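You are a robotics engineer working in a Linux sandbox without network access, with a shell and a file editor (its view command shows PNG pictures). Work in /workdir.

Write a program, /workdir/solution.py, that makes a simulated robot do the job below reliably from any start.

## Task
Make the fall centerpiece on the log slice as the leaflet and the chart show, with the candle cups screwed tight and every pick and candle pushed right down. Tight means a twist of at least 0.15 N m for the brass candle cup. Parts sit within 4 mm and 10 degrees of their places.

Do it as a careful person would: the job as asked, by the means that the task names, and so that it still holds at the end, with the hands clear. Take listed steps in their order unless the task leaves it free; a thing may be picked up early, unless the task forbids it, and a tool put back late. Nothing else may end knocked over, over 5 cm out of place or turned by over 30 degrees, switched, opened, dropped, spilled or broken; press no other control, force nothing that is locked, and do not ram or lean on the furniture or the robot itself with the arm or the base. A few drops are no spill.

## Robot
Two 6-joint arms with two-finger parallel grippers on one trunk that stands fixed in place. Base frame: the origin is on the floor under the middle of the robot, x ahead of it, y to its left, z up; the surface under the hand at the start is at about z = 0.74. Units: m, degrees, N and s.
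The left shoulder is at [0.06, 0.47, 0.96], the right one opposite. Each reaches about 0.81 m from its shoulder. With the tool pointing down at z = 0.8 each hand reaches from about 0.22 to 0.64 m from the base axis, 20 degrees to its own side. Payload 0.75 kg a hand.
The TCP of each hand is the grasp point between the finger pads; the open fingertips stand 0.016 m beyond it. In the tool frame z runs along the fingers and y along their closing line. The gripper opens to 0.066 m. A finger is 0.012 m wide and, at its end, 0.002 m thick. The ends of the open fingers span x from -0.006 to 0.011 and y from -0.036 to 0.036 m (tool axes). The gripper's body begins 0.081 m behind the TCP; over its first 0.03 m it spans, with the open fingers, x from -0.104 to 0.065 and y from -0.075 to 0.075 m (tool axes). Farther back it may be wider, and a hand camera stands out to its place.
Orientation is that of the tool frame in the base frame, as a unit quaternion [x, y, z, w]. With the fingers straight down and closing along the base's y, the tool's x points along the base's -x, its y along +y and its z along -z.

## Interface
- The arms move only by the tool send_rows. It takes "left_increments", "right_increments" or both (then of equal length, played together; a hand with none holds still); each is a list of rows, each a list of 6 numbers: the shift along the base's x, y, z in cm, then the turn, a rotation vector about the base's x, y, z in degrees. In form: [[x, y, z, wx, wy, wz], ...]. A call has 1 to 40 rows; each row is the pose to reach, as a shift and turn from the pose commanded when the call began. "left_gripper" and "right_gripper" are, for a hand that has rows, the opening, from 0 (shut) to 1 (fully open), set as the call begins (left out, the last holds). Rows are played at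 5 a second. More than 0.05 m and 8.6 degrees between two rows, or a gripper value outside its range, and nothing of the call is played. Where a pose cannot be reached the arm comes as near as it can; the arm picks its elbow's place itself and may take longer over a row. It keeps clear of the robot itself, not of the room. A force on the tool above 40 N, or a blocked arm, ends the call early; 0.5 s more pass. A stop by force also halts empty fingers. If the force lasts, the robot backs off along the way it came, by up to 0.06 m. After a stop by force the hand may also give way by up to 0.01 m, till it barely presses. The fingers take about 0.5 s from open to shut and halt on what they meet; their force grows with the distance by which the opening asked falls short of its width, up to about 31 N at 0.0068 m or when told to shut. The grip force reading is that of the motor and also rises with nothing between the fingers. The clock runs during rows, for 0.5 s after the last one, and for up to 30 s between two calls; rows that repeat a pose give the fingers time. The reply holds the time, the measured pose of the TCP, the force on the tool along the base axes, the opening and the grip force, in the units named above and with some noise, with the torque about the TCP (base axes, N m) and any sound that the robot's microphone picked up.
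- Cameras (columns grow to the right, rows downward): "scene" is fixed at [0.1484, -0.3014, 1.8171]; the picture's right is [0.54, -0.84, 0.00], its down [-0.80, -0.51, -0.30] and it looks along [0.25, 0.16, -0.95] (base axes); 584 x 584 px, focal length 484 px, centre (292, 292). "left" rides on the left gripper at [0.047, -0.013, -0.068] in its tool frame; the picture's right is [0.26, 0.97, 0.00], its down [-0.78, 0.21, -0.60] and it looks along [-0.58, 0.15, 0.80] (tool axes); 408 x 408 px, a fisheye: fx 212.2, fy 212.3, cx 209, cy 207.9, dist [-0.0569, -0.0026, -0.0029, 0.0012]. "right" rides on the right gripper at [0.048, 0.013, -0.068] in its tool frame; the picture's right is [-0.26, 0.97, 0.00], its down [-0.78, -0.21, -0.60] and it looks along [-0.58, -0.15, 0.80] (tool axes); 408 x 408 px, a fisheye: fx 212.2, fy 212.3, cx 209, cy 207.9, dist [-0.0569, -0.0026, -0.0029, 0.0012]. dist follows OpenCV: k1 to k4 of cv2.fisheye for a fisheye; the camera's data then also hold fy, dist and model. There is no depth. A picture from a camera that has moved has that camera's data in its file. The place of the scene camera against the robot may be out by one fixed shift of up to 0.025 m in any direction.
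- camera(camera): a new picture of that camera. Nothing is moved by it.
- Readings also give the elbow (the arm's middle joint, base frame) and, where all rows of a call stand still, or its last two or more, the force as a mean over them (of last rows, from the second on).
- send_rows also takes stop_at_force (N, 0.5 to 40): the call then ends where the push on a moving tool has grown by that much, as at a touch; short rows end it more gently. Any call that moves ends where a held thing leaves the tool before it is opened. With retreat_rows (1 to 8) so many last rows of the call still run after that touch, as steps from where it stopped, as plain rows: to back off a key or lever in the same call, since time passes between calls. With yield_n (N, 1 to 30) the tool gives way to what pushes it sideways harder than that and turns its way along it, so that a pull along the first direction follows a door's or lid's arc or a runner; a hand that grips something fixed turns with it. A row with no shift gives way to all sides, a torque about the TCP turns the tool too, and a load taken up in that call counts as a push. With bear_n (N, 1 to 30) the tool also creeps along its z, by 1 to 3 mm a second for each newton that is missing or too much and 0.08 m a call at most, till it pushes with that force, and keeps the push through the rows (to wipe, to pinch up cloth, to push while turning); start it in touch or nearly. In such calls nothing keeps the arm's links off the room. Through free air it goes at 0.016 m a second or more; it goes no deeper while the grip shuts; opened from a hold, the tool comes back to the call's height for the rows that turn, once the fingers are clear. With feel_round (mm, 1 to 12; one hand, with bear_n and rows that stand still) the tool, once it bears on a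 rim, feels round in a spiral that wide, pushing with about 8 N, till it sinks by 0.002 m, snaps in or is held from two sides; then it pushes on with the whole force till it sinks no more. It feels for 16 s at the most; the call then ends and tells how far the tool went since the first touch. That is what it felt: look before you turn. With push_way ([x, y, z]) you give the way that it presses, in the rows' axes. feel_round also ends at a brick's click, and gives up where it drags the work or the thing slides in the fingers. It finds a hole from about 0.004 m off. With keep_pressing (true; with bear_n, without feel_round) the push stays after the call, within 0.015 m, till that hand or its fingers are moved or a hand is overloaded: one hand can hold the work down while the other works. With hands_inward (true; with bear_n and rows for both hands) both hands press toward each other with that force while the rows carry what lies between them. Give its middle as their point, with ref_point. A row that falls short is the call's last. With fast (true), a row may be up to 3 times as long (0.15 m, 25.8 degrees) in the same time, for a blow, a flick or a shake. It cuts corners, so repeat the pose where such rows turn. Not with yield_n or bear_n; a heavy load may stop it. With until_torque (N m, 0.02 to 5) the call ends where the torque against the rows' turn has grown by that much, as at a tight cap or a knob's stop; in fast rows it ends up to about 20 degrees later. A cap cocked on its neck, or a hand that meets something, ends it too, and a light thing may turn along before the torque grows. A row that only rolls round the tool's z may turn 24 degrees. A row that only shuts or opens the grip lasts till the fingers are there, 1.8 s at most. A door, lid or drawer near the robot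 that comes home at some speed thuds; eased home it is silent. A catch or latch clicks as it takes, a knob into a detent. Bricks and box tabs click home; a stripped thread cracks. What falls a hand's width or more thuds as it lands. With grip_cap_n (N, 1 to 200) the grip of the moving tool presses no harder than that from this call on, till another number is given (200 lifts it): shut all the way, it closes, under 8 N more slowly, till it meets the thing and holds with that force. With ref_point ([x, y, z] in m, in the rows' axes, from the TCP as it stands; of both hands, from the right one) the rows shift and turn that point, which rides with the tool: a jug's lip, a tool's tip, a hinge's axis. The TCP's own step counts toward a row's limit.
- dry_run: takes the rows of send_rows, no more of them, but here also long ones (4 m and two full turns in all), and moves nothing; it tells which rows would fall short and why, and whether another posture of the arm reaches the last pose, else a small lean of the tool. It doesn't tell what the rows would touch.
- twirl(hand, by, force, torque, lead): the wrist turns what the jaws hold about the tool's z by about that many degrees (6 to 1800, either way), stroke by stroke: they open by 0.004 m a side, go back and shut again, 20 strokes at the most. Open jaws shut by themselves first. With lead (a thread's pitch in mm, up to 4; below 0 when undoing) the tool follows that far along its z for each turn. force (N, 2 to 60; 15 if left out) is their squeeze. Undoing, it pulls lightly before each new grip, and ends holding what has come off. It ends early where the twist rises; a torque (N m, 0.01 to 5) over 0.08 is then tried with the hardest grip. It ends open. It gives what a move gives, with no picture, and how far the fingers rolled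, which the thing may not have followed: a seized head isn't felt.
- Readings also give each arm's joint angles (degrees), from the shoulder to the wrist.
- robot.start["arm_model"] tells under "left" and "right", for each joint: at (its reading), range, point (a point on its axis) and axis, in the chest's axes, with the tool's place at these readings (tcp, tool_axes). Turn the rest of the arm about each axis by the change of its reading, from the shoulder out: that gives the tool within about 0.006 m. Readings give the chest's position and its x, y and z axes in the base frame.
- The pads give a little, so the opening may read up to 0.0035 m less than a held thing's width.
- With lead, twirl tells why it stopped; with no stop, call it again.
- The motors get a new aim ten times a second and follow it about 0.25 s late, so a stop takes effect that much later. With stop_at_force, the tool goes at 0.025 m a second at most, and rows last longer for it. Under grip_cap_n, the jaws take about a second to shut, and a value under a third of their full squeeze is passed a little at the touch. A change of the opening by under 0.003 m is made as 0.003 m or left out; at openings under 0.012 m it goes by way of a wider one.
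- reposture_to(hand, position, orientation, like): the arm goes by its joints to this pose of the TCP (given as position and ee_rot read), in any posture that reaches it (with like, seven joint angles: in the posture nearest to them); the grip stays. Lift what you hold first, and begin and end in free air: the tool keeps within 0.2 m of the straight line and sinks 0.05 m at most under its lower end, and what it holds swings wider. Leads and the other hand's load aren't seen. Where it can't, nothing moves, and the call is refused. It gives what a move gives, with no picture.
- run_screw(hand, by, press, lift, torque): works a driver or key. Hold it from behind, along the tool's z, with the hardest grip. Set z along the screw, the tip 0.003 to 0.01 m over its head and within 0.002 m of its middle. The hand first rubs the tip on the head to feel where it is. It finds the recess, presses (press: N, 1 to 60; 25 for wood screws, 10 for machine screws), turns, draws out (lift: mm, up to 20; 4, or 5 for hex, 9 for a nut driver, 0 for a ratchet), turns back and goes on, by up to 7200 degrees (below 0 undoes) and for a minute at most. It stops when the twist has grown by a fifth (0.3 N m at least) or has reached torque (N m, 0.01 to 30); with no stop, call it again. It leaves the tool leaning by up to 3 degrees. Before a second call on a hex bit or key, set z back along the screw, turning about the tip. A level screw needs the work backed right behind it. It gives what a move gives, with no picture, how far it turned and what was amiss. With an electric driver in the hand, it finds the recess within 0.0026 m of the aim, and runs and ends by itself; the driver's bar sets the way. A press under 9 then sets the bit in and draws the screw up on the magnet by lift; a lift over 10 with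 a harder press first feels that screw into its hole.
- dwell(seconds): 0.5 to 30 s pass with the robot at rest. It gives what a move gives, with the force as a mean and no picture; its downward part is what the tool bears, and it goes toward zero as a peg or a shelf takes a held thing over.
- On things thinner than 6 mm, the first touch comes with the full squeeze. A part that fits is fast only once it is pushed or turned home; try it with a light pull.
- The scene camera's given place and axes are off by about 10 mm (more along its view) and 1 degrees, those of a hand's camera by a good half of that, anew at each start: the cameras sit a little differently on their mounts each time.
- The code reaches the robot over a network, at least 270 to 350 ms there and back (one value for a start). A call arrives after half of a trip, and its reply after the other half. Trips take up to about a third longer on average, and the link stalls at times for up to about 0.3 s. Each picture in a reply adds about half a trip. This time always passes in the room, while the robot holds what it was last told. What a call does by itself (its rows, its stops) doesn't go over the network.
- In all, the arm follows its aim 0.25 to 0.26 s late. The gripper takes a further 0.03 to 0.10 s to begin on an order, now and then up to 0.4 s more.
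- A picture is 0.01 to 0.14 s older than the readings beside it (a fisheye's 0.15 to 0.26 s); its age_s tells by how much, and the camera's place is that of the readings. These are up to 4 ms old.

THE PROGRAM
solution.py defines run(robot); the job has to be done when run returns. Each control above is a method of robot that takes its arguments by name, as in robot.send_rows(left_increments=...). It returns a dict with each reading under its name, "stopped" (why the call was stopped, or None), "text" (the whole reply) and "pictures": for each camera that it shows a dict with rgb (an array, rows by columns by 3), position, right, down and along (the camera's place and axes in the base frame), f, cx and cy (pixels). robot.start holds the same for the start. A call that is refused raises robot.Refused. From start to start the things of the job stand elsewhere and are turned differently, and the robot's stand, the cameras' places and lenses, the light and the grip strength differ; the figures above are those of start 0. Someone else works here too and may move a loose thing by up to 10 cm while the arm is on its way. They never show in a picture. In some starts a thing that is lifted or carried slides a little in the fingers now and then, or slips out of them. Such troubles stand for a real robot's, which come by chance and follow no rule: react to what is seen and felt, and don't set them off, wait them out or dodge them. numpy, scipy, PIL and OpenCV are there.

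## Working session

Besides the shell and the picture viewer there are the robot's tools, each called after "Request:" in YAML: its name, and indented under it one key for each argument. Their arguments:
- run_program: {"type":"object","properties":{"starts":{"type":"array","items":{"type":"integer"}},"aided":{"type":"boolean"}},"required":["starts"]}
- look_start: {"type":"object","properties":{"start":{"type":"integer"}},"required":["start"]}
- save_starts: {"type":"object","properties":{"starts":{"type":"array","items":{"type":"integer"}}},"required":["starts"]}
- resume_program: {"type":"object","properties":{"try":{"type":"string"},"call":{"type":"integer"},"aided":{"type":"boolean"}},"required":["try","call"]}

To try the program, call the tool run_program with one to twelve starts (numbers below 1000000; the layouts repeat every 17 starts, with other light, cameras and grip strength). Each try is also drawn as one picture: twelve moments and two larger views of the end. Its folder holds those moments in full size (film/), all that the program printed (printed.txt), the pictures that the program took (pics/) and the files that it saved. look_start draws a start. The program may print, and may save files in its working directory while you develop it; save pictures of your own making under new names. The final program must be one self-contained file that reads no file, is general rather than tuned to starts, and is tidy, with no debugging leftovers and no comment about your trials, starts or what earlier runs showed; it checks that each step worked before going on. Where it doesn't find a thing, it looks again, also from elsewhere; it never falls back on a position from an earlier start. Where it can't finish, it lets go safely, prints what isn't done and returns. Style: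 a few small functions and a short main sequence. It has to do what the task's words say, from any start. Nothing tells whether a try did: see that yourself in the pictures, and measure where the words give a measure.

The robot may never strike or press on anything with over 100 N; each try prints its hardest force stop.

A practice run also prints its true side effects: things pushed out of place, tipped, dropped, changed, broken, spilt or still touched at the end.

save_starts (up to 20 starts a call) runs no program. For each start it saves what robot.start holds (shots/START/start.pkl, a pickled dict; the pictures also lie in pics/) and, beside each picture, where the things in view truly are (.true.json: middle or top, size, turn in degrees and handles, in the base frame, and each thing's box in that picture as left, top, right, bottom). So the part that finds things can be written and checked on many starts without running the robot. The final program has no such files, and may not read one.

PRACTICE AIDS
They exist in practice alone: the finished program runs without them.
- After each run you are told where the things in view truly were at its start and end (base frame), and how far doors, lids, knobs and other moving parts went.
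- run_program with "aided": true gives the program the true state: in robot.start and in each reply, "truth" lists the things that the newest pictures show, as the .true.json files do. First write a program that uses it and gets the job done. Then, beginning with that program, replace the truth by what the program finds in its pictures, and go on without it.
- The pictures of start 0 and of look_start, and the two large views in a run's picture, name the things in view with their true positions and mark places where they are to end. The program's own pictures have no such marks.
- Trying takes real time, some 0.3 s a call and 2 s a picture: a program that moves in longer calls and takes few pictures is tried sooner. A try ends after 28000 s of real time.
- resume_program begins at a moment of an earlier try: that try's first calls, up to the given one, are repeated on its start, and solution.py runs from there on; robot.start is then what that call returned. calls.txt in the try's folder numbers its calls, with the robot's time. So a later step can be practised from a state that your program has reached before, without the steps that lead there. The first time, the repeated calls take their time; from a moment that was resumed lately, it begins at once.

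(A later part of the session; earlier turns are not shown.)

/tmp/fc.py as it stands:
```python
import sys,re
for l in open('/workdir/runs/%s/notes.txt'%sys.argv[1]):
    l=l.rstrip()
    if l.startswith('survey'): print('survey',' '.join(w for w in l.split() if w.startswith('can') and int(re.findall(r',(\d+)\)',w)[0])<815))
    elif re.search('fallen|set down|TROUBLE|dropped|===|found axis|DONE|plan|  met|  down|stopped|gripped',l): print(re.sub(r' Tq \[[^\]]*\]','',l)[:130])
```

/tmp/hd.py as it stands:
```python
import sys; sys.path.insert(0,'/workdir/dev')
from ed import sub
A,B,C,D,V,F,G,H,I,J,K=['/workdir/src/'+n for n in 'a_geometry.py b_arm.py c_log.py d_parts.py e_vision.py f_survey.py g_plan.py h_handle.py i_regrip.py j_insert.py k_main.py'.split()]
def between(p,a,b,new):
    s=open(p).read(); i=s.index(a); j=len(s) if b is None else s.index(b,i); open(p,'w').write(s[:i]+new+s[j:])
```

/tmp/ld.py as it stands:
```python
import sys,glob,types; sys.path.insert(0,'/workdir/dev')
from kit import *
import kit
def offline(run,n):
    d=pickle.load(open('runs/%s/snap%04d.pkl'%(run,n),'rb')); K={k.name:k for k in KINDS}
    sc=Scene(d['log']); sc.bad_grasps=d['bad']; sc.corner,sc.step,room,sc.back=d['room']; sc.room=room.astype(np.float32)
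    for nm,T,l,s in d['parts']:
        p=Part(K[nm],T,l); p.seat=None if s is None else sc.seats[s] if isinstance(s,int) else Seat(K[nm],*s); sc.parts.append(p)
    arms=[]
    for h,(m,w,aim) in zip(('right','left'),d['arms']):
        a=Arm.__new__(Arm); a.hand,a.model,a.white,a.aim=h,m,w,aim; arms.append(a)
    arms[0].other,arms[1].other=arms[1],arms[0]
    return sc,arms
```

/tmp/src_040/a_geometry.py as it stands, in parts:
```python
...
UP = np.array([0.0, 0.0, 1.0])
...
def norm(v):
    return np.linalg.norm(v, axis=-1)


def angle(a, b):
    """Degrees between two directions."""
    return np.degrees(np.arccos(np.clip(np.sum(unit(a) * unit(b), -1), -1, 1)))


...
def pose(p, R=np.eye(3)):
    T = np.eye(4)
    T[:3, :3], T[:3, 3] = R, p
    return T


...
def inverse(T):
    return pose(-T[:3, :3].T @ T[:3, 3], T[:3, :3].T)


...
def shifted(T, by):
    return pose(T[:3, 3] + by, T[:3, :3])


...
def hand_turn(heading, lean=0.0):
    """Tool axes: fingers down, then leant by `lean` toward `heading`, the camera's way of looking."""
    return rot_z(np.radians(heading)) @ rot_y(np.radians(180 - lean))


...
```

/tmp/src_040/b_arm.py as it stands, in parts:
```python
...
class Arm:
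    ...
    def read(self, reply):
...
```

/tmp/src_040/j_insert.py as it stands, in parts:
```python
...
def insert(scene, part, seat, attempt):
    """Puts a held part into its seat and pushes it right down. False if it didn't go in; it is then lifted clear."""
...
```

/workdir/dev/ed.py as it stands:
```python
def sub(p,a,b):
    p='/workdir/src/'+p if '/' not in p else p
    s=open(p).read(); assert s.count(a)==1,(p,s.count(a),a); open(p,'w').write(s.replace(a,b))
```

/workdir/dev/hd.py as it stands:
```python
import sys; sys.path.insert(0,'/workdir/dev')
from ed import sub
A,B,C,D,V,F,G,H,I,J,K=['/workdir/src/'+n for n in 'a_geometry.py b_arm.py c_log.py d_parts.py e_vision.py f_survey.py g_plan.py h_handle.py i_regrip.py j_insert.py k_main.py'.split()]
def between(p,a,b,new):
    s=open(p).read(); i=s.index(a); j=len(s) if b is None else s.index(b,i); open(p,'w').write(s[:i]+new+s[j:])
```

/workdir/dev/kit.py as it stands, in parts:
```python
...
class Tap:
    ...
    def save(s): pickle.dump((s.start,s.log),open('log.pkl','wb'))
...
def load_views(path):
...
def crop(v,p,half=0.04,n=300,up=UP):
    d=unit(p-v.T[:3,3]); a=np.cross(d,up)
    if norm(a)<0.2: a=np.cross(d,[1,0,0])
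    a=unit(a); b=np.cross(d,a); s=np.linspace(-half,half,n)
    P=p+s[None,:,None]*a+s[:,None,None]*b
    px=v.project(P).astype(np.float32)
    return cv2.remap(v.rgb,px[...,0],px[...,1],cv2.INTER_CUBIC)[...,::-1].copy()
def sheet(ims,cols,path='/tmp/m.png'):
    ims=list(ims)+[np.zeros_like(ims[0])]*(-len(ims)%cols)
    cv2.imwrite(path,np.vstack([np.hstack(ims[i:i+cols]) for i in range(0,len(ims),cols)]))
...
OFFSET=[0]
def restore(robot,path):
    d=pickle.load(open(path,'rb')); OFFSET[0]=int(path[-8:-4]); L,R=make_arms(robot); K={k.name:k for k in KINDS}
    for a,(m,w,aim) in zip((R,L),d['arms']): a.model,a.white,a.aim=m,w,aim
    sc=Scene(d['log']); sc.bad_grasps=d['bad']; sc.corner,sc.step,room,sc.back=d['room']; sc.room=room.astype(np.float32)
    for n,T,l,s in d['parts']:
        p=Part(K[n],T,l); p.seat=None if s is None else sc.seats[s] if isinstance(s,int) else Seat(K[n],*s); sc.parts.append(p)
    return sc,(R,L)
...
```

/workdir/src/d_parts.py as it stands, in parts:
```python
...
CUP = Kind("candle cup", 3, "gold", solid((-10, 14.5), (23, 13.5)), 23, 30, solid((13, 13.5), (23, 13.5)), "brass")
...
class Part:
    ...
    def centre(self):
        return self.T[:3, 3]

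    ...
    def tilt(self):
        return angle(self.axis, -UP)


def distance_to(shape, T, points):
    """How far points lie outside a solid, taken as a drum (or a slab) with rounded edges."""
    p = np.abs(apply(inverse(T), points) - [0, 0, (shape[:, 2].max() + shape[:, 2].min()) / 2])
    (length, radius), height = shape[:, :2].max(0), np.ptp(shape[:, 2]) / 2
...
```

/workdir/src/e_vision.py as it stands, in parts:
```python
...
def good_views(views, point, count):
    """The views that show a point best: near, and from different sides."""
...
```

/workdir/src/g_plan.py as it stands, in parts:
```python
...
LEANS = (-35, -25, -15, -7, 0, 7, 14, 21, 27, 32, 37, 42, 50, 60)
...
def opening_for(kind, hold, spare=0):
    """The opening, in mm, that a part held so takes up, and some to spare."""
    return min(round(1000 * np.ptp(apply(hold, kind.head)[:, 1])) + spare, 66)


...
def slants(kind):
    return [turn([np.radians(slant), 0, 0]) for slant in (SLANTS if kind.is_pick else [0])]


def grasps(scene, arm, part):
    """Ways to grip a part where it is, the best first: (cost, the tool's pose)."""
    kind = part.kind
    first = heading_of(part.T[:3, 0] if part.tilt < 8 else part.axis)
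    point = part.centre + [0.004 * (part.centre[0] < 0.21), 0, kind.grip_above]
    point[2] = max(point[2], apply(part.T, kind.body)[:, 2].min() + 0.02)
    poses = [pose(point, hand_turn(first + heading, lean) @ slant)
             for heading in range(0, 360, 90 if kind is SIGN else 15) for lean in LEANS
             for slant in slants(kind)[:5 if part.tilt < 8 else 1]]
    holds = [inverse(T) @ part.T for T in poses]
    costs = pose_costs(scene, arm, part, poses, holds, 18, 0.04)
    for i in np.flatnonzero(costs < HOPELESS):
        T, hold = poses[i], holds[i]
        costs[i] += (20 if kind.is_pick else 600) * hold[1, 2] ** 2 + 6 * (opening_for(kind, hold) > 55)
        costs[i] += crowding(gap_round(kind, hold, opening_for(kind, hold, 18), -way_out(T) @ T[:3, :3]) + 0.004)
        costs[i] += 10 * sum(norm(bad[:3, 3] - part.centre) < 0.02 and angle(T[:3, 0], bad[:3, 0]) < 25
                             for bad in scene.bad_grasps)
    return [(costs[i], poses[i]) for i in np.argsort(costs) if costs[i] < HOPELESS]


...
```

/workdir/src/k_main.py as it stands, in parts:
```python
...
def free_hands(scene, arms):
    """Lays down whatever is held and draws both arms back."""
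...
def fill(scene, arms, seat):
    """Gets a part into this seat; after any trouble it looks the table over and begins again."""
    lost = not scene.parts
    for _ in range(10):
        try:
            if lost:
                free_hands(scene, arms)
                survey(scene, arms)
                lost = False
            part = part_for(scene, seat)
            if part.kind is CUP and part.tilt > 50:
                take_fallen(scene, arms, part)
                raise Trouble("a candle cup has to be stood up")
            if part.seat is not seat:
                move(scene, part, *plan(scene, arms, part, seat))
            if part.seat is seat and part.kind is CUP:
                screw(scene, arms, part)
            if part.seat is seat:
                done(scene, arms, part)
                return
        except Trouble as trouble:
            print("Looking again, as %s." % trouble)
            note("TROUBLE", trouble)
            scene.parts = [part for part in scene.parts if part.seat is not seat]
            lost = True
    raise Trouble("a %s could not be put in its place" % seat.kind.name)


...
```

```bash
cd /workdir; for s in 128 131 134; do echo "=== $s"; python3 /tmp/fc.py 042_start$s | uniq | cut -c1-150 | head -70; done
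```

```text
=== 128
  gripped p [ 328.7 -348.4  762.8] tilt 7.2 F [-0.5 -0.5  2.9] w 0.0275 33.1
TROUBLE the way is out of reach
TROUBLE the candle cup is not where it was
fallen left 41.250000000057696 179.99988540334746 -0.6427876096865394
  gripped p [405.9 217.8 758.8] tilt 50.4 F [-1.   0.7  0.7] w 0.026 12.3
set down False 0.6936294302579773 0.6936294302579773 [ 0.5767 -0.546   0.7628] [-0.1208  0.0003 -0.9927]
  down p [ 577.3 -546.1  756.8] tilt 6.4 F [-5.4  1.5  6.2] w 0.0473 0.0
set down True 15.343710265556796 15.343710265556796 [0.4517 0.454  0.76  ] [ 0.4529 -0.4564 -0.7659]
  down p [452.7 453.5 769.3] tilt 40.8 F [-3.1 -1.9  6.7] w 0.0257 15.9
survey can:81(440,460,754)t89 can:71(353,-250,754)t90
found axis [ 0.6935 -0.7205 -0.    ]
fallen left 27.08999978429872 90.00000000000003 0.669130606358858
  gripped p [448.5 450.5 757.7] tilt 42.8 F [0.3 0.8 0.9] w 0.0271 16.3
set down False 9.62883001162207 9.62883001162207 [0.4522 0.4535 0.7615] [ 0.5271  0.5062 -0.6826]
  down p [453.  453.3 763.3] tilt 47.2 F [-3.8  1.4  5.3] w 0.0271 16.5
survey can:85(456,456,750)t179 can:69(353,-249,754)t90
found axis [-0. -0.  1.]
=== RECOVERY
survey can:84(456,455,750)t179 can:70(353,-250,754)t90 can:62(352,-226,763)t0
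plan candle cup right  [13.1  inf 21.  26.8 21. ]
  gripped p [ 352.6 -224.9  763. ] tilt 20.9 F [-1.2  0.2  0.5] w 0.0273 33.0
   [504 stopped: stopped in row 12 (right hand): the torque grew by the amount asked; the commanded pose is now the measured one]
  stroke to 1056 twist -0.15 p [534.7 -23.6 797.6] tilt 25.8 F [0.1 0.8 4.2] w 0.0271 33.3 stopped in row 12 (right hand): the tor
  DONE candle cup [533. -24. 795.] None
fallen right 11.250000000057696 90.00000000000001 0.7660444431189781
  gripped p [ 351.7 -252.1  758.3] tilt 49.8 F [-0.3 -0.7  0.4] w 0.0271 12.3
   [541 stopped: stopped in row 10 (right hand): the held thing left the tool; the commanded pose is now the measured one]
  lifted p [ 353.2 -252.4  803. ] tilt 50.4 F [ 1.   1.4 -1.2] w 0.0002 0.1 stopped in row 10 (right hand): the held thing left th
TROUBLE the candle cup did not come up with the hand
survey can*:62(532,-24,795)t0 can:85(456,456,750)t179 can:80(384,-147,754)t90
TROUBLE a fallen candle cup is out of reach
survey can*:62(532,-24,795)t0 can:89(384,-147,754)t90 can:84(456,456,750)t179
TROUBLE a fallen candle cup is out of reach
survey can*:62(532,-24,795)t0 can:84(456,456,750)t179 can:64(384,-148,754)t89
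TROUBLE a fallen candle cup is out of reach
survey can*:62(532,-24,795)t0 can:88(396,-154,754)t89 can:85(456,456,750)t179
TROUBLE a fallen candle cup is out of reach
survey can*:62(532,-24,795)t0 can:90(384,-147,754)t89 can:83(456,456,750)t179
TROUBLE a fallen candle cup is out of reach
survey can*:62(532,-24,795)t0 can:84(456,456,750)t179 can:81(396,-153,754)t89
TROUBLE a fallen candle cup is out of reach
survey can*:62(532,-24,795)t0 can:89(384,-147,754)t89 can:85(456,456,750)t179
TROUBLE a fallen candle cup is out of reach
survey can*:62(532,-23,795)t0 can:84(456,456,750)t179 can:67(396,-154,754)t89
TROUBLE a fallen candle cup is out of reach
survey can*:62(532,-24,795)t0 can:86(456,455,750)t179 can:83(385,-148,754)t90
TROUBLE a fallen candle cup is out of reach
=== 131
  gripped p [ 356.9 -236.1  762.8] tilt 0.3 F [-1.2 -0.5  0.6] w 0.0272 33.2
TROUBLE the way is out of reach
  gripped p [ 343.4 -348.3  762.6] tilt 0.1 F [ 0.2 -1.9 -0.4] w 0.0276 32.9
dropped [ 0.34 -0.35  0.85]
fallen left 41.250000000057696 179.99988540334746 -0.6427876096865394
  gripped p [409.9 225.1 759.4] tilt 49.7 F [-1.7  0.4  2. ] w 0.0255 12.6
set down True 13.38097795188985 15.37990950882993 [0.4002 0.3401 0.76  ] [-0.4605 -0.4504 -0.7649]
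  down p [399.9 340.  754.5] tilt 40.1 F [-3.6  1.6  6.6] w 0.0255 12.5
set down False 0.025109305695567165 0.025109305695567165 [ 0.4002 -0.5099  0.7629] [-0.0043 -0.0007 -1.    ]
  down p [ 399.6 -509.7  755. ] tilt 0.2 F [-3.5  0.4  8.5] w 0.0659 0.0
survey can:81(400,-335,754)t90 can:72(401,345,754)t89
found axis [-0.6944 -0.7196 -0.    ]
fallen left 11.25000000005769 90.00000000000003 0.7660444431189778
  gripped p [391.3 335.6 757.9] tilt 50.0 F [-1.1  2.2  1.9] w 0.027 12.6
set down False 6.193823986150017 6.193823986150017 [0.4002 0.4403 0.7637] [ 0.4528  0.4536 -0.7676]
  down p [401.2 440.6 764.5] tilt 40.0 F [-3.7  0.8  6.5] w 0.027 12.5
survey can:85(414,453,750)t179 can:80(400,-335,754)t90
found axis [-0. -0.  1.]
=== RECOVERY
survey can:85(414,453,750)t179 can:81(400,-335,754)t89
fallen left 41.25000000005769 179.99988540334746 -0.6427876096865396
  gripped p [414.  454.3 758.8] tilt 49.8 F [-0.2 -0.1  0.5] w 0.027 12.1
TROUBLE a candle cup has to be stood up
set down True 13.463366127560741 15.463365911493904 [0.4005 0.3398 0.76  ] [-0.4583 -0.4565 -0.7626]
  down p [401.3 339.7 754.6] tilt 40.5 F [-2.2  2.4  7.6] w 0.027 12.4
survey can:81(400,-335,754)t89 can:77(396,331,754)t90
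fallen left 11.250000000057696 90.0 0.766044443118978
  gripped p [397.1 330.5 760.2] tilt 50.1 F [-0.2  1.2  2.1] w 0.0277 16.2
TROUBLE a candle cup has to be stood up
set down False 6.2106713431189515 6.2106713431189515 [0.4003 0.4402 0.7631] [ 0.4599  0.4472 -0.7671]
  down p [400.5 440.2 762.9] tilt 40.5 F [-3.4  0.6  6.2] w 0.0277 15.8
survey can:82(400,-335,754)t90 can:75(405,444,763)t0
plan candle cup left  [ inf 10.3]
  gripped p [404.6 446.1 762.6] tilt 31.8 F [-0.9  0.7  1.7] w 0.0272 33.4
   [693 stopped: stopped in row 8 (right hand): the torque grew by the amount asked; the commanded pose is now the measured one]
  stroke to 1062 twist -0.08 p [532.6 -39.1 797.5] tilt 27.1 F [-0.9  0.  -3.7] w 0.0272 32.6 stopped in row 8 (right hand): the t
  DONE candle cup [531. -39. 795.] None
fallen right 30.000011459665256 90.0 4.745657395959552e-17
  gripped p [ 400.1 -334.8  758.7] tilt 0.3 F [-0.9  0.   1.1] w 0.0272 13.2
TROUBLE a candle cup has to be stood up
set down True 7.0989429093355225 7.0989429093355225 [ 0.3994 -0.4849  0.76  ] [ 0.0011  0.0011 -1.    ]
  down p [ 398.6 -484.9  756. ] tilt 0.4 F [-2.8  0.6  4.7] w 0.0258 12.7
survey can*:75(532,-39,795)t0 can:78(397,-481,754)t90
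fallen right 26.687412635654354 90.00000000000001 0.6691306063588585
  gripped p [ 399.2 -483.2  760.1] tilt 42.5 F [-0.9  0.8  0.1] w 0.0272 12.8
TROUBLE a candle cup has to be stood up
set down False 9.583248822169757 9.583248822169757 [ 0.4002 -0.4852  0.7623] [ 0.5177  0.5179 -0.681 ]
  down p [ 401.7 -485.7  761.5] tilt 47.9 F [-3.6  0.1  9. ] w 0.0272 12.5
survey can*:75(531,-39,795)t0 can:81(407,-479,763)t0
plan candle cup right  [ 0. inf]
  gripped p [ 407.1 -480.5  762.4] tilt 0.1 F [ 1.2 -0.3  3.8] w 0.0274 33.2
   [1139 stopped: stopped in row 10 (right hand): the torque grew by the amount asked; the commanded pose is now the measured one]
  stroke to 1080 twist -0.22 p [464.3 -69.5 796.5] tilt 1.9 F [-4.  -3.6 -2.2] w 0.0276 32.9 stopped in row 10 (right hand): the t
  DONE candle cup [465. -69. 795.] None
TROUBLE a candle cup is not to be seen
survey can*:75(531,-40,795)t0 can*:81(464,-69,795)t0
TROUBLE a candle cup is not to be seen
survey can*:75(530,-39,795)t0 can*:81(464,-69,795)t0
TROUBLE a candle cup is not to be seen
survey can*:75(530,-40,795)t0 can*:81(464,-69,795)t0
TROUBLE a candle cup is not to be seen
survey can*:75(531,-39,795)t0 can*:81(465,-69,795)t0
TROUBLE a candle cup is not to be seen
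survey can*:75(530,-39,795)t0 can*:81(464,-69,795)t0
TROUBLE a candle cup is not to be seen
survey can*:75(530,-39,795)t0 can*:81(464,-69,795)t0
TROUBLE a candle cup is not to be seen
survey can*:75(530,-39,795)t0 can*:81(464,-69,795)t0
TROUBLE a candle cup is not to be seen
survey can*:75(530,-39,795)t0 can*:81(464,-69,795)t0
=== 134
  gripped p [ 308.8 -415.7  762.5] tilt 6.9 F [-0.6  0.   1.8] w 0.0272 33.1
TROUBLE the way is out of reach
  gripped p [264.5 151.5 762.6] tilt 0.1 F [-0.7  0.5  8.2] w 0.0275 32.9
dropped [0.26 0.15 0.85]
fallen right 42.76412783413736 179.99988540334746 -0.6427876096865394
  gripped p [ 228.4 -212.3  758.8] tilt 49.9 F [ 0.9 -1.   2.5] w 0.0266 16.0
set down False 0.6652343560855016 0.6652343560855016 [ 0.3461 -0.5092  0.7628] [-0.0842 -0.0796 -0.9933]
  down p [ 345.1 -509.1  758. ] tilt 6.5 F [-1.8  0.5  7.1] w 0.0256 12.6
set down True 48.15884263681734 48.15884263681734 [ 0.5211 -0.5092  0.76  ] [ 0.0006  0.6442 -0.7648]
  down p [ 521.4 -509.5  754.5] tilt 40.5 F [-6.6  0.   7.5] w 0.0358 0.1
survey can:83(331,159,754)t89 can:83(427,-494,763)t0 can:82(357,-494,754)t90
found axis [ 0.  0. -1.]
fallen right 62.000011243598415 179.99988540334746 -1.0
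  gripped p [ 427.4 -498.2  759. ] tilt 0.4 F [0.6 0.2 3.3] w 0.0272 12.5
set down False 1.8119321713051815e-05 1.8119321713051815e-05 [ 0.5212 -0.584   0.76  ] [-0.  0. -1.]
  down p [ 522.6 -584.2  758.3] tilt 0.8 F [-0.9  0.4  4.9] w 0.0262 12.7
survey can:84(331,160,754)t90 can:84(357,-494,754)t89 can:75(520,-584,763)t0
found axis [ 0.  0. -1.]
=== RECOVERY
survey can:83(331,159,754)t89 can:80(358,-494,754)t90 can:77(520,-584,763)t0
fallen right 30.700000000093333 90.0 0.12186934340514749
  gripped p [ 356.4 -495.4  759.1] tilt 6.9 F [-1.   0.6  2.6] w 0.0272 12.9
TROUBLE a candle cup has to be stood up
set down True 7.758220421581464 9.681740969300774 [ 0.3461 -0.5086  0.76  ] [-0.0825  0.082  -0.9932]
  down p [ 347.6 -508.8  759.1] tilt 6.0 F [-1.2 -0.3  5.1] w 0.0272 12.8
survey can:85(349,-508,754)t90 can:80(330,159,754)t89 can:77(520,-585,763)t0
fallen right 31.28373765476865 90.00000000000001 6.313062507379171e-17
  gripped p [ 348.6 -508.8  759.8] tilt 0.2 F [1.2 0.2 2.2] w 0.0272 12.2
TROUBLE a candle cup has to be stood up
set down True 7.569074385802231 10.213766734529251 [ 0.3463 -0.509   0.7601] [ 0.0035  0.0035 -1.    ]
  down p [ 345.8 -508.8  759.8] tilt 0.5 F [-1.6  1.6  5.9] w 0.0272 11.9
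survey can:84(331,160,754)t89 can:80(346,-508,754)t90 can:75(520,-584,763)t0
fallen right 30.700000000093333 90.0 -0.12186934340514734
  gripped p [ 345.9 -508.3  759.3] tilt 6.8 F [ 0.3 -1.   2.7] w 0.0272 12.9
TROUBLE a candle cup has to be stood up
set down True 9.722613695071729 10.12044828900249 [ 0.3461 -0.5339  0.76  ] [ 0.0008  0.1151 -0.9933]
  down p [ 346.2 -534.5  759.3] tilt 6.6 F [-0.8 -0.5  6. ] w 0.0272 12.7
survey can:86(346,-534,754)t89 can:83(331,159,754)t90 can:79(520,-585,763)t0
fallen right 27.089999784298655 89.99999999999999 0.6691306063588585
  gripped p [ 347.5 -534.5  759.4] tilt 41.8 F [-0.8 -0.3 -0.5] w 0.0269 12.3
TROUBLE a candle cup has to be stood up
set down False 12.166794104341768 12.166794104341768 [ 0.5215 -0.5091  0.7626] [-0.0033  0.7447 -0.6674]
  down p [ 522.5 -508.5  764.2] tilt 48.7 F [-3.8  1.1  6.7] w 0.0269 12.6
survey can:84(330,160,754)t89 can:77(523,-504,763)t0 can:76(520,-584,763)t0
plan candle cup right  [1.4 inf]
  gripped p [ 521.  -504.8  761. ] tilt 7.0 F [0.8 0.  0.8] w 0.0272 32.9
   [863 stopped: stopped in row 10 (right hand): the torque grew by the amount asked; the commanded pose is now the measured one]
  stroke to 1074 twist -0.18 p [478.7 -62.3 797.7] tilt 0.8 F [-4.6 -1.4 -1.7] w 0.0269 32.9 stopped in row 10 (right hand): the t
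  DONE candle cup [478. -61. 795.] None
plan candle cup right  [ 0. inf]
  gripped p [ 516.4 -584.3  760.9] tilt 0.7 F [-1.6  0.8 -0.1] w 0.0266 33.4
   [1019 stopped: stopped in row 23 (right hand): the torque grew by the amount asked; the commanded pose is now the measured one]
  stroke to 1068 twist -0.19 p [413.3 -96.1 797.2] tilt 7.0 F [-0.1  0.   1. ] w 0.0266 33.2 stopped in row 23 (right hand): the t
  DONE candle cup [411. -96. 795.] None
TROUBLE a fallen candle cup is out of reach
survey can*:77(476,-61,795)t0 can*:76(410,-96,795)t0 can:82(331,160,754)t89
TROUBLE a fallen candle cup is out of reach
survey can*:77(477,-61,795)t0 can*:76(410,-96,795)t0 can:83(330,159,754)t90
TROUBLE a fallen candle cup is out of reach
survey can*:77(477,-61,795)t0 can*:76(410,-96,795)t0 can:84(331,160,754)t89
TROUBLE a fallen candle cup is out of reach
survey can*:77(477,-61,795)t0 can*:76(410,-95,795)t0 can:84(331,160,754)t90
TROUBLE a fallen candle cup is out of reach
survey can*:77(477,-61,795)t0 can*:76(411,-96,795)t0 can:83(330,159,754)t90
TROUBLE a fallen candle cup is out of reach
survey can*:77(476,-60,795)t0 can*:76(410,-95,795)t0 can:84(331,160,754)t90
TROUBLE a fallen candle cup is out of reach
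survey can*:77(477,-61,795)t0 can*:76(410,-96,795)t0 can:84(330,159,754)t89
TROUBLE a fallen candle cup is out of reach
survey can*:77(477,-61,795)t0 can*:76(410,-96,795)t0 can:84(331,159,754)t89
```

```bash
cd /workdir && cat > /tmp/ed2.py <<'EOF'
exec(open('/workdir/dev/hd.py').read())
sub(D,'''        return angle(self.axis, -UP)
''','''        return angle(self.axis, -UP)

    @property
    def fallen_cup(self):
        return self.kind is CUP and self.tilt > 50
''')
sub(K,'if part.kind is CUP and part.tilt > 50:','if part.fallen_cup:')
sub(G,'''    holds = [inverse(T) @ part.T for T in poses]
''','''    if part.fallen_cup:  # it may also be taken by its two ends
        poses = [shifted(T, T[:3, 1] * (T[:3, 1] @ part.T[:3, :3] @ kind.head.mean(0))) for T in poses]
    holds = [inverse(T) @ part.T for T in poses]
''')
sub(G,'''        costs[i] += (20 if kind.is_pick else 600) * hold[1, 2] ** 2 + 6''','''        askew = min(hold[1, 2] ** 2, 1.02 - hold[1, 2] ** 2 if part.fallen_cup else 1)
        costs[i] += (20 if kind.is_pick else 600) * askew + 6''')
EOF
python3 /tmp/ed2.py; ls runs/042_start134/snap* runs/042_start128/snap* | xargs -n1 basename | tr '\n' ' '
cat > /tmp/t5.py <<'EOF'
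exec(open('/tmp/ld.py').read())
for r in ('042_start134','042_start128'):
    f=sorted(glob.glob('runs/%s/snap*.pkl'%r))[-1]
    sc,arms=offline(r,int(f[-8:-4]))
    for p in sc.parts:
        if p.fallen_cup:
            for a in arms:
                g=grasps(sc,a,p)[:3]
                print(r,p.centre,a.hand,[(round(c,1),round(angle(T[:3,2],-UP)),round(T[:3,1]@p.axis,2)) for c,T in g])
EOF
python3 /tmp/t5.py; grep -n "def restore" -A16 dev/kit.py; grep -n "def saved" -A14 dev/kit.py
```

```text
snap0138.pkl snap0244.pkl snap0310.pkl snap0527.pkl snap0609.pkl snap0675.pkl snap0741.pkl snap0807.pkl snap0873.pkl snap0939.pkl snap1005.pkl snap1071.pkl snap1137.pkl snap0156.pkl snap0253.pkl snap0319.pkl snap0417.pkl snap0513.pkl snap0611.pkl snap0710.pkl snap0881.pkl snap1039.pkl snap1108.pkl snap1174.pkl snap1240.pkl snap1306.pkl snap1372.pkl snap1438.pkl snap1504.pkl snap1570.pkl snap1636.pkl 042_start134 [0.3315 0.1603 0.7545] right []
042_start134 [0.3315 0.1603 0.7545] left []
042_start128 [0.4564 0.4559 0.75  ] right []
042_start128 [0.4564 0.4559 0.75  ] left [(np.float64(0.0), 0, np.float64(0.0)), (np.float64(0.0), 0, np.float64(-0.0)), (np.float64(0.0), 0, np.float64(0.0))]
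042_start128 [ 0.3851 -0.1481  0.7545] right [(np.float64(22.3), 0, np.float64(-1.0)), (np.float64(22.6), 7, np.float64(1.0)), (np.float64(22.6), 7, np.float64(-1.0))]
042_start128 [ 0.3851 -0.1481  0.7545] left []
107:def restore(robot,path):
108-    d=pickle.load(open(path,'rb')); OFFSET[0]=int(path[-8:-4]); L,R=make_arms(robot); K={k.name:k for k in KINDS}
109-    for a,(m,w,aim) in zip((R,L),d['arms']): a.model,a.white,a.aim=m,w,aim
110-    sc=Scene(d['log']); sc.bad_grasps=d['bad']; sc.corner,sc.step,room,sc.back=d['room']; sc.room=room.astype(np.float32)
111-    for n,T,l,s in d['parts']:
112-        p=Part(K[n],T,l); p.seat=None if s is None else sc.seats[s] if isinstance(s,int) else Seat(K[n],*s); sc.parts.append(p)
113-    return sc,(R,L)
114-def saved(scene,arms,views):
115-    save_views(views,'views%04d.pkl'%(arms[0].robot.n+OFFSET[0]))
116-    note('survey',' '.join('%s%s:%d(%d,%d,%d)t%d'%(p.kind.name[:3],'*'*bool(p.seat),100*p.likeness,*(1000*p.centre),p.tilt) for p in scene.parts)); snapshot(scene,arms)
117-def done(scene,arms,part):
118-    r=arms[0].robot
119-    note('  DONE',part.kind.name,(1000*part.centre).round(),trus(r,part.kind.name.split()[-1],part.centre) if r.truth else ''); snapshot(scene,arms)
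114:def saved(scene,arms,views):
115-    save_views(views,'views%04d.pkl'%(arms[0].robot.n+OFFSET[0]))
116-    note('survey',' '.join('%s%s:%d(%d,%d,%d)t%d'%(p.kind.name[:3],'*'*bool(p.seat),100*p.likeness,*(1000*p.centre),p.tilt) for p in scene.parts)); snapshot(scene,arms)
117-def done(scene,arms,part):
118-    r=arms[0].robot
119-    note('  DONE',part.kind.name,(1000*part.centre).round(),trus(r,part.kind.name.split()[-1],part.centre) if r.truth else ''); snapshot(scene,arms)
```

```bash
cd /workdir && cat > /tmp/t6.py <<'EOF'
exec(open('/tmp/ld.py').read())
ims=[]
for r,p in (('042_start134',[0.3315,0.1603,0.7545]),('042_start128',[0.3851,-0.1481,0.7545])):
    f=sorted(glob.glob('runs/%s/views*.pkl'%r))[-1]
    vs=good_views(load_views(f),np.array(p),3)
    ims+=[crop(v,np.array(p),0.09,300,up=np.array([1.,0,0])) for v in vs]
sheet(ims,3)
r='042_start134'; f=sorted(glob.glob('runs/%s/snap*.pkl'%r))[-1]
sc,arms=offline(r,int(f[-8:-4]))
p=[p for p in sc.parts if p.fallen_cup][0]; print(p.axis,[(q.kind.name,q.centre.round(3)) for q in sc.parts if norm(q.centre-p.centre)<0.09])
kit.HOPELESS=500
print([(round(c,1),round(angle(T[:3,2],-UP)),round(T[:3,1]@p.axis,2)) for c,T in grasps(sc,arms[1],p)[:5]])
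EOF
python3 /tmp/t6.py
```

```text
[-0.7473 -0.6645 -0.    ] [('pumpkin', array([0.375, 0.222, 0.791])), ('candle cup', array([0.331, 0.16 , 0.755])), ('white rose', array([0.377, 0.146, 0.801]))]
[(np.float64(82.0), 0, np.float64(0.0)), (np.float64(82.0), 0, np.float64(-0.0)), (np.float64(82.7), 7, np.float64(0.0)), (np.float64(82.7), 7, np.float64(0.0)), (np.float64(82.7), 7, np.float64(-0.0))]
```

View /tmp/m.png

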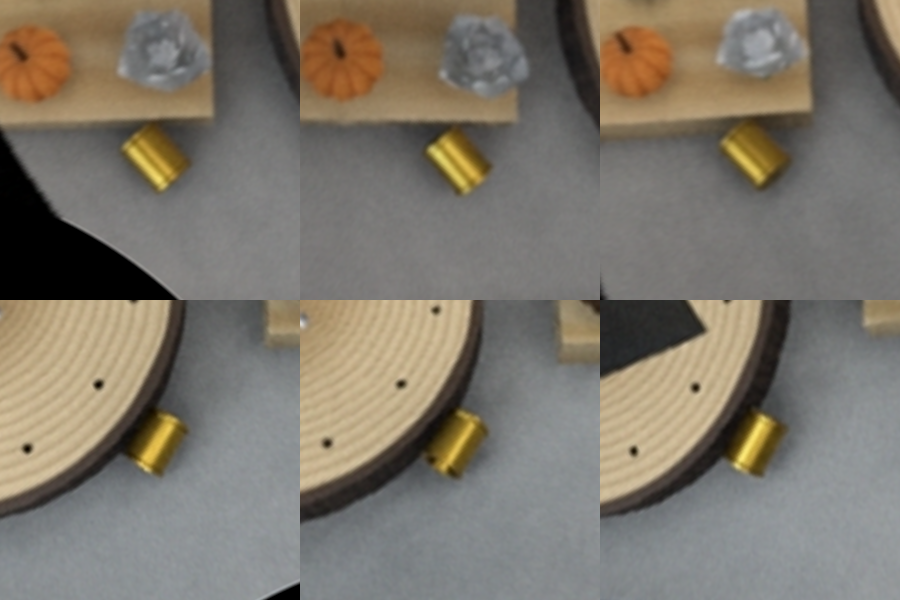

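```bash
cd /workdir && cat > /tmp/ed3.py <<'EOF'
exec(open('/workdir/dev/hd.py').read())
between(G,'    poses = [pose(point, hand_turn(first','    holds = [inverse(T)','''    slides = (0, -0.004, 0.0065, 0.016) if part.fallen_cup else (0,)  # it may lie against something
    poses = [pose(point + slide * part.axis * [1, 1, 0], hand_turn(first + heading, lean) @ slant) for slide in slides
             for heading in range(0, 360, 90 if kind is SIGN else 15) for lean in LEANS
             for slant in slants(kind)[:5 if part.tilt < 8 else 1]]
''')
sub(G,'* askew + 6 * (opening_for(kind, hold) > 55)','* askew + 6 * (opening_for(kind, hold) > 55) + 600 * norm(T[:3, 3] - point)')
EOF
python3 /tmp/ed3.py; sed -n '/^def grasps/,/^def placing/p' src/g_plan.py; sed -i 's/round(T\[:3,1\]@p.axis,2))/float(round(T[:3,1]@p.axis,2)),float(round(1000*(T[:3,3]-p.centre)@p.axis)))/; s/(round(c,1)/(float(round(c,1))/' /tmp/t5.py; time python3 /tmp/t5.py
```

```text
def grasps(scene, arm, part):
    """Ways to grip a part where it is, the best first: (cost, the tool's pose)."""
    kind = part.kind
    first = heading_of(part.T[:3, 0] if part.tilt < 8 else part.axis)
    point = part.centre + [0.004 * (part.centre[0] < 0.21), 0, kind.grip_above]
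    point[2] = max(point[2], apply(part.T, kind.body)[:, 2].min() + 0.02)
    slides = (0, -0.004, 0.0065, 0.016) if part.fallen_cup else (0,)  # it may lie against something
    poses = [pose(point + slide * part.axis * [1, 1, 0], hand_turn(first + heading, lean) @ slant) for slide in slides
             for heading in range(0, 360, 90 if kind is SIGN else 15) for lean in LEANS
             for slant in slants(kind)[:5 if part.tilt < 8 else 1]]
    holds = [inverse(T) @ part.T for T in poses]
    costs = pose_costs(scene, arm, part, poses, holds, 18, 0.04)
    for i in np.flatnonzero(costs < HOPELESS):
        T, hold = poses[i], holds[i]
        askew = min(hold[1, 2] ** 2, 1.02 - hold[1, 2] ** 2 if part.fallen_cup else 1)
        costs[i] += (20 if kind.is_pick else 600) * askew + 6 * (opening_for(kind, hold) > 55) + 600 * norm(T[:3, 3] - point)
        costs[i] += crowding(gap_round(kind, hold, opening_for(kind, hold, 18), -way_out(T) @ T[:3, :3]) + 0.004)
        costs[i] += 10 * sum(norm(bad[:3, 3] - part.centre) < 0.02 and angle(T[:3, 0], bad[:3, 0]) < 25
                             for bad in scene.bad_grasps)
    return [(costs[i], poses[i]) for i in np.argsort(costs) if costs[i] < HOPELESS]


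def placing(scene, arm, part, hold, seat, give=0):
042_start134 [0.3315 0.1603 0.7545] right [(46.4, 32, -0.0, 16.0), (46.7, 37, -0.0, 16.0), (49.0, 42, -0.0, 16.0)]
042_start134 [0.3315 0.1603 0.7545] left [(43.1, 15, 0.0, 16.0), (43.7, 21, -0.0, 16.0), (44.3, 27, -0.0, 16.0)]
042_start128 [0.4564 0.4559 0.75  ] right []
042_start128 [0.4564 0.4559 0.75  ] left [(0.0, 0, -0.0, 10.0), (0.0, 0, 0.0, 10.0), (0.0, 0, 0.0, 10.0)]
042_start128 [ 0.3851 -0.1481  0.7545] right [(24.6, 0, -1.0, 0.0), (24.9, 7, 1.0, 0.0), (24.9, 7, -1.0, 0.0)]
042_start128 [ 0.3851 -0.1481  0.7545] left []
real	0m4.939s
user	0m3.779s
sys	0m0.164s
```

```bash
cd /workdir && sed -i 's/ + 600 \* norm(T\[:3, 3\] - point)/ + 250 * norm(T[:3, 3] - point)/' src/g_plan.py && python3 /tmp/t5.py | tail -2; for r in runs/042_*; do echo $r $(ls -tr --time-style=+%H:%M -l $r | awk 'NR>1{print $6}' | sed -n '1p;$p' | tr '\n' ' '); done; for r in runs/040_start12*; do echo $r $(ls -tr --time-style=+%d-%H:%M -l $r | awk 'NR>1{print $6}' | sed -n '1p;$p' | tr '\n' ' '); done
```

```text
042_start128 [ 0.3851 -0.1481  0.7545] right [(23.9, 0, -1.0, 7.0), (24.3, 7, 1.0, 7.0), (24.3, 7, -1.0, 7.0)]
042_start128 [ 0.3851 -0.1481  0.7545] left []
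runs/042_start125 00:00 14:53
runs/042_start128 00:00 14:33
runs/042_start131 00:00 14:51
runs/042_start133 00:00 14:51
runs/042_start134 00:00 14:50
runs/042_start146 00:00 14:46
runs/040_start122 01-00:00 02-07:56
runs/040_start125 01-00:00 02-07:57
runs/040_start126 01-00:00 02-08:01
runs/040_start127 01-00:00 02-08:02
runs/040_start128 01-00:00 02-08:21
```

```bash
cd /workdir && cat > solution.py <<'EOF'
import sys,os; sys.path.insert(0,'/workdir/dev')
from kit import *
import kit,traceback
def run(robot):
    robot=Tap(robot); s=os.getcwd().split('start')[-1][:3]
    sc,arms=restore(robot,{'128':'/workdir/runs/042_start128/snap0609.pkl','134':'/workdir/runs/042_start134/snap1108.pkl'}[s]); OFFSET[0]=0
    try:
      for seat in sc.seats[:3]: fill(sc,arms,seat)
      print('cups done'); free_hands(sc,arms); robot.camera(camera='scene')
    except Exception: print(traceback.format_exc()[-600:])
    robot.save()
EOF
sed -n '608,610p' runs/042_start128/calls.txt | cut -c1-100; ls runs | tail -12 | tr '\n' ' '; ls runs | grep -v "_start[0-9]*$" | head -3
```

```text
608 1201.3 s send_rows
609 1201.7 s camera
610 1216.9 s send_rows
041_start126 041_start127 041_start128 041_start131 041_start133 041_start146 042_start125 042_start128 042_start131 042_start133 042_start134 042_start146 
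```

Request:
resume_program:
  try: "042_start128"
  call: 609
  aided: true

```text
start 128: the program ran to its end; ended at 3503 s after 1170 calls; force stops 0; side effects: none; picture: runs/043_start128/film.png
truly, at the start (base frame, m): drilled log slice middle [0.491, -0.022, 0.76], turned -94.0 degrees; green hydrangea pick middle [0.55, -0.248, 0.783], turned -90.0 degrees; orange pumpkin pick middle [0.55, -0.32, 0.782], turned -43.0 degrees; red rose pick middle [0.607, -0.454, 0.753], turned -93.0 degrees; pine cone pick middle [0.477, -0.247, 0.787], turned 51.0 degrees; orange pumpkin pick middle [0.439, -0.405, 0.774], turned -39.0 degrees; white rose pick middle [0.479, -0.321, 0.777], turned 145.0 degrees; white rose pick middle [0.48, 0.198, 0.777], turned -168.0 degrees; orange pumpkin pick middle [0.606, 0.424, 0.774], turned 160.0 degrees; pine cone pick middle [0.551, 0.197, 0.787], turned -74.0 degrees; red rose pick middle [0.4, 0.378, 0.753], turned 57.0 degrees; orange pumpkin pick middle [0.478, 0.27, 0.782], turned 20.0 degrees; green hydrangea pick middle [0.55, 0.27, 0.783], turned 67.0 degrees; little chalk sign middle [0.621, 0.27, 0.782], turned -90.0 degrees; yellow taper candle middle [0.622, -0.32, 0.807], turned -90.0 degrees; yellow taper candle middle [0.622, 0.198, 0.807], turned -90.0 degrees
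truly, at the end (base frame, m): drilled log slice middle [0.49, -0.022, 0.76], turned -94.0 degrees; green hydrangea pick middle [0.55, -0.248, 0.783], turned -90.0 degrees; orange pumpkin pick middle [0.55, -0.32, 0.782], turned -43.0 degrees; red rose pick middle [0.607, -0.454, 0.753], turned -93.0 degrees; pine cone pick middle [0.477, -0.247, 0.787], turned 51.0 degrees; orange pumpkin pick middle [0.439, -0.405, 0.774], turned -39.0 degrees; white rose pick middle [0.479, -0.321, 0.777], turned 145.0 degrees; white rose pick middle [0.48, 0.198, 0.777], turned -168.0 degrees; orange pumpkin pick middle [0.606, 0.424, 0.774], turned 160.0 degrees; pine cone pick middle [0.551, 0.197, 0.787], turned -74.0 degrees; red rose pick middle [0.4, 0.378, 0.753], turned 57.0 degrees; orange pumpkin pick middle [0.478, 0.27, 0.782], turned 20.0 degrees; green hydrangea pick middle [0.55, 0.27, 0.783], turned 67.0 degrees; little chalk sign middle [0.621, 0.27, 0.782], turned -90.0 degrees; yellow taper candle middle [0.622, -0.32, 0.807], turned -90.0 degrees; yellow taper candle middle [0.622, 0.198, 0.807], turned -90.0 degrees
Looking again, as the candle cup is not where it was.
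Looking again, as a candle cup has to be stood up.
Looking again, as a candle cup has to be stood up.
Looking again, as a candle cup has to be stood up.
Looking again, as a candle cup has to be stood up.
Looking again, as a candle cup has to be stood up.
cups done
```

Request:
resume_program:
  try: "042_start134"
  call: 1108
  aided: true

```text
start 134: the program ran to its end; ended at 3430 s after 593 calls; force stops 0; side effects: none; picture: runs/044_start134/film.png
truly, at the start (base frame, m): drilled log slice middle [0.436, -0.062, 0.76], turned -91.0 degrees; green hydrangea pick middle [0.45, -0.298, 0.783], turned -90.0 degrees; orange pumpkin pick middle [0.45, -0.37, 0.782], turned -43.0 degrees; red rose pick middle [0.443, -0.547, 0.753], turned -51.0 degrees; pine cone pick middle [0.347, -0.286, 0.779], turned -109.0 degrees; orange pumpkin pick middle [0.237, -0.497, 0.774], turned -150.0 degrees; white rose pick middle [0.38, -0.371, 0.777], turned 145.0 degrees; white rose pick middle [0.38, 0.148, 0.777], turned -168.0 degrees; orange pumpkin pick middle [0.438, 0.424, 0.762], turned 63.0 degrees; pine cone pick middle [0.45, 0.147, 0.787], turned -74.0 degrees; red rose pick middle [0.334, 0.336, 0.753], turned -5.0 degrees; orange pumpkin pick middle [0.378, 0.22, 0.782], turned 20.0 degrees; green hydrangea pick middle [0.45, 0.22, 0.783], turned 67.0 degrees; little chalk sign middle [0.521, 0.22, 0.782], turned -90.0 degrees; yellow taper candle middle [0.522, -0.37, 0.807], turned -90.0 degrees; yellow taper candle middle [0.522, 0.148, 0.807], turned -90.0 degrees
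truly, at the end (base frame, m): drilled log slice middle [0.434, -0.064, 0.76], turned -92.0 degrees; green hydrangea pick middle [0.45, -0.298, 0.783], turned -90.0 degrees; orange pumpkin pick middle [0.45, -0.37, 0.782], turned -43.0 degrees; red rose pick middle [0.443, -0.547, 0.753], turned -51.0 degrees; pine cone pick middle [0.347, -0.286, 0.779], turned -109.0 degrees; orange pumpkin pick middle [0.237, -0.497, 0.774], turned -150.0 degrees; white rose pick middle [0.38, -0.371, 0.777], turned 145.0 degrees; white rose pick middle [0.38, 0.148, 0.777], turned -168.0 degrees; orange pumpkin pick middle [0.438, 0.424, 0.762], turned 63.0 degrees; pine cone pick middle [0.45, 0.147, 0.787], turned -74.0 degrees; red rose pick middle [0.334, 0.336, 0.753], turned -5.0 degrees; orange pumpkin pick middle [0.378, 0.22, 0.782], turned 20.0 degrees; green hydrangea pick middle [0.45, 0.22, 0.783], turned 67.0 degrees; little chalk sign middle [0.521, 0.22, 0.782], turned -90.0 degrees; yellow taper candle middle [0.522, -0.37, 0.807], turned -90.0 degrees; yellow taper candle middle [0.522, 0.148, 0.807], turned -90.0 degrees
Looking again, as a candle cup has to be stood up.
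Looking again, as a candle cup has to be stood up.
Looking again, as a candle cup has to be stood up.
cups done
```

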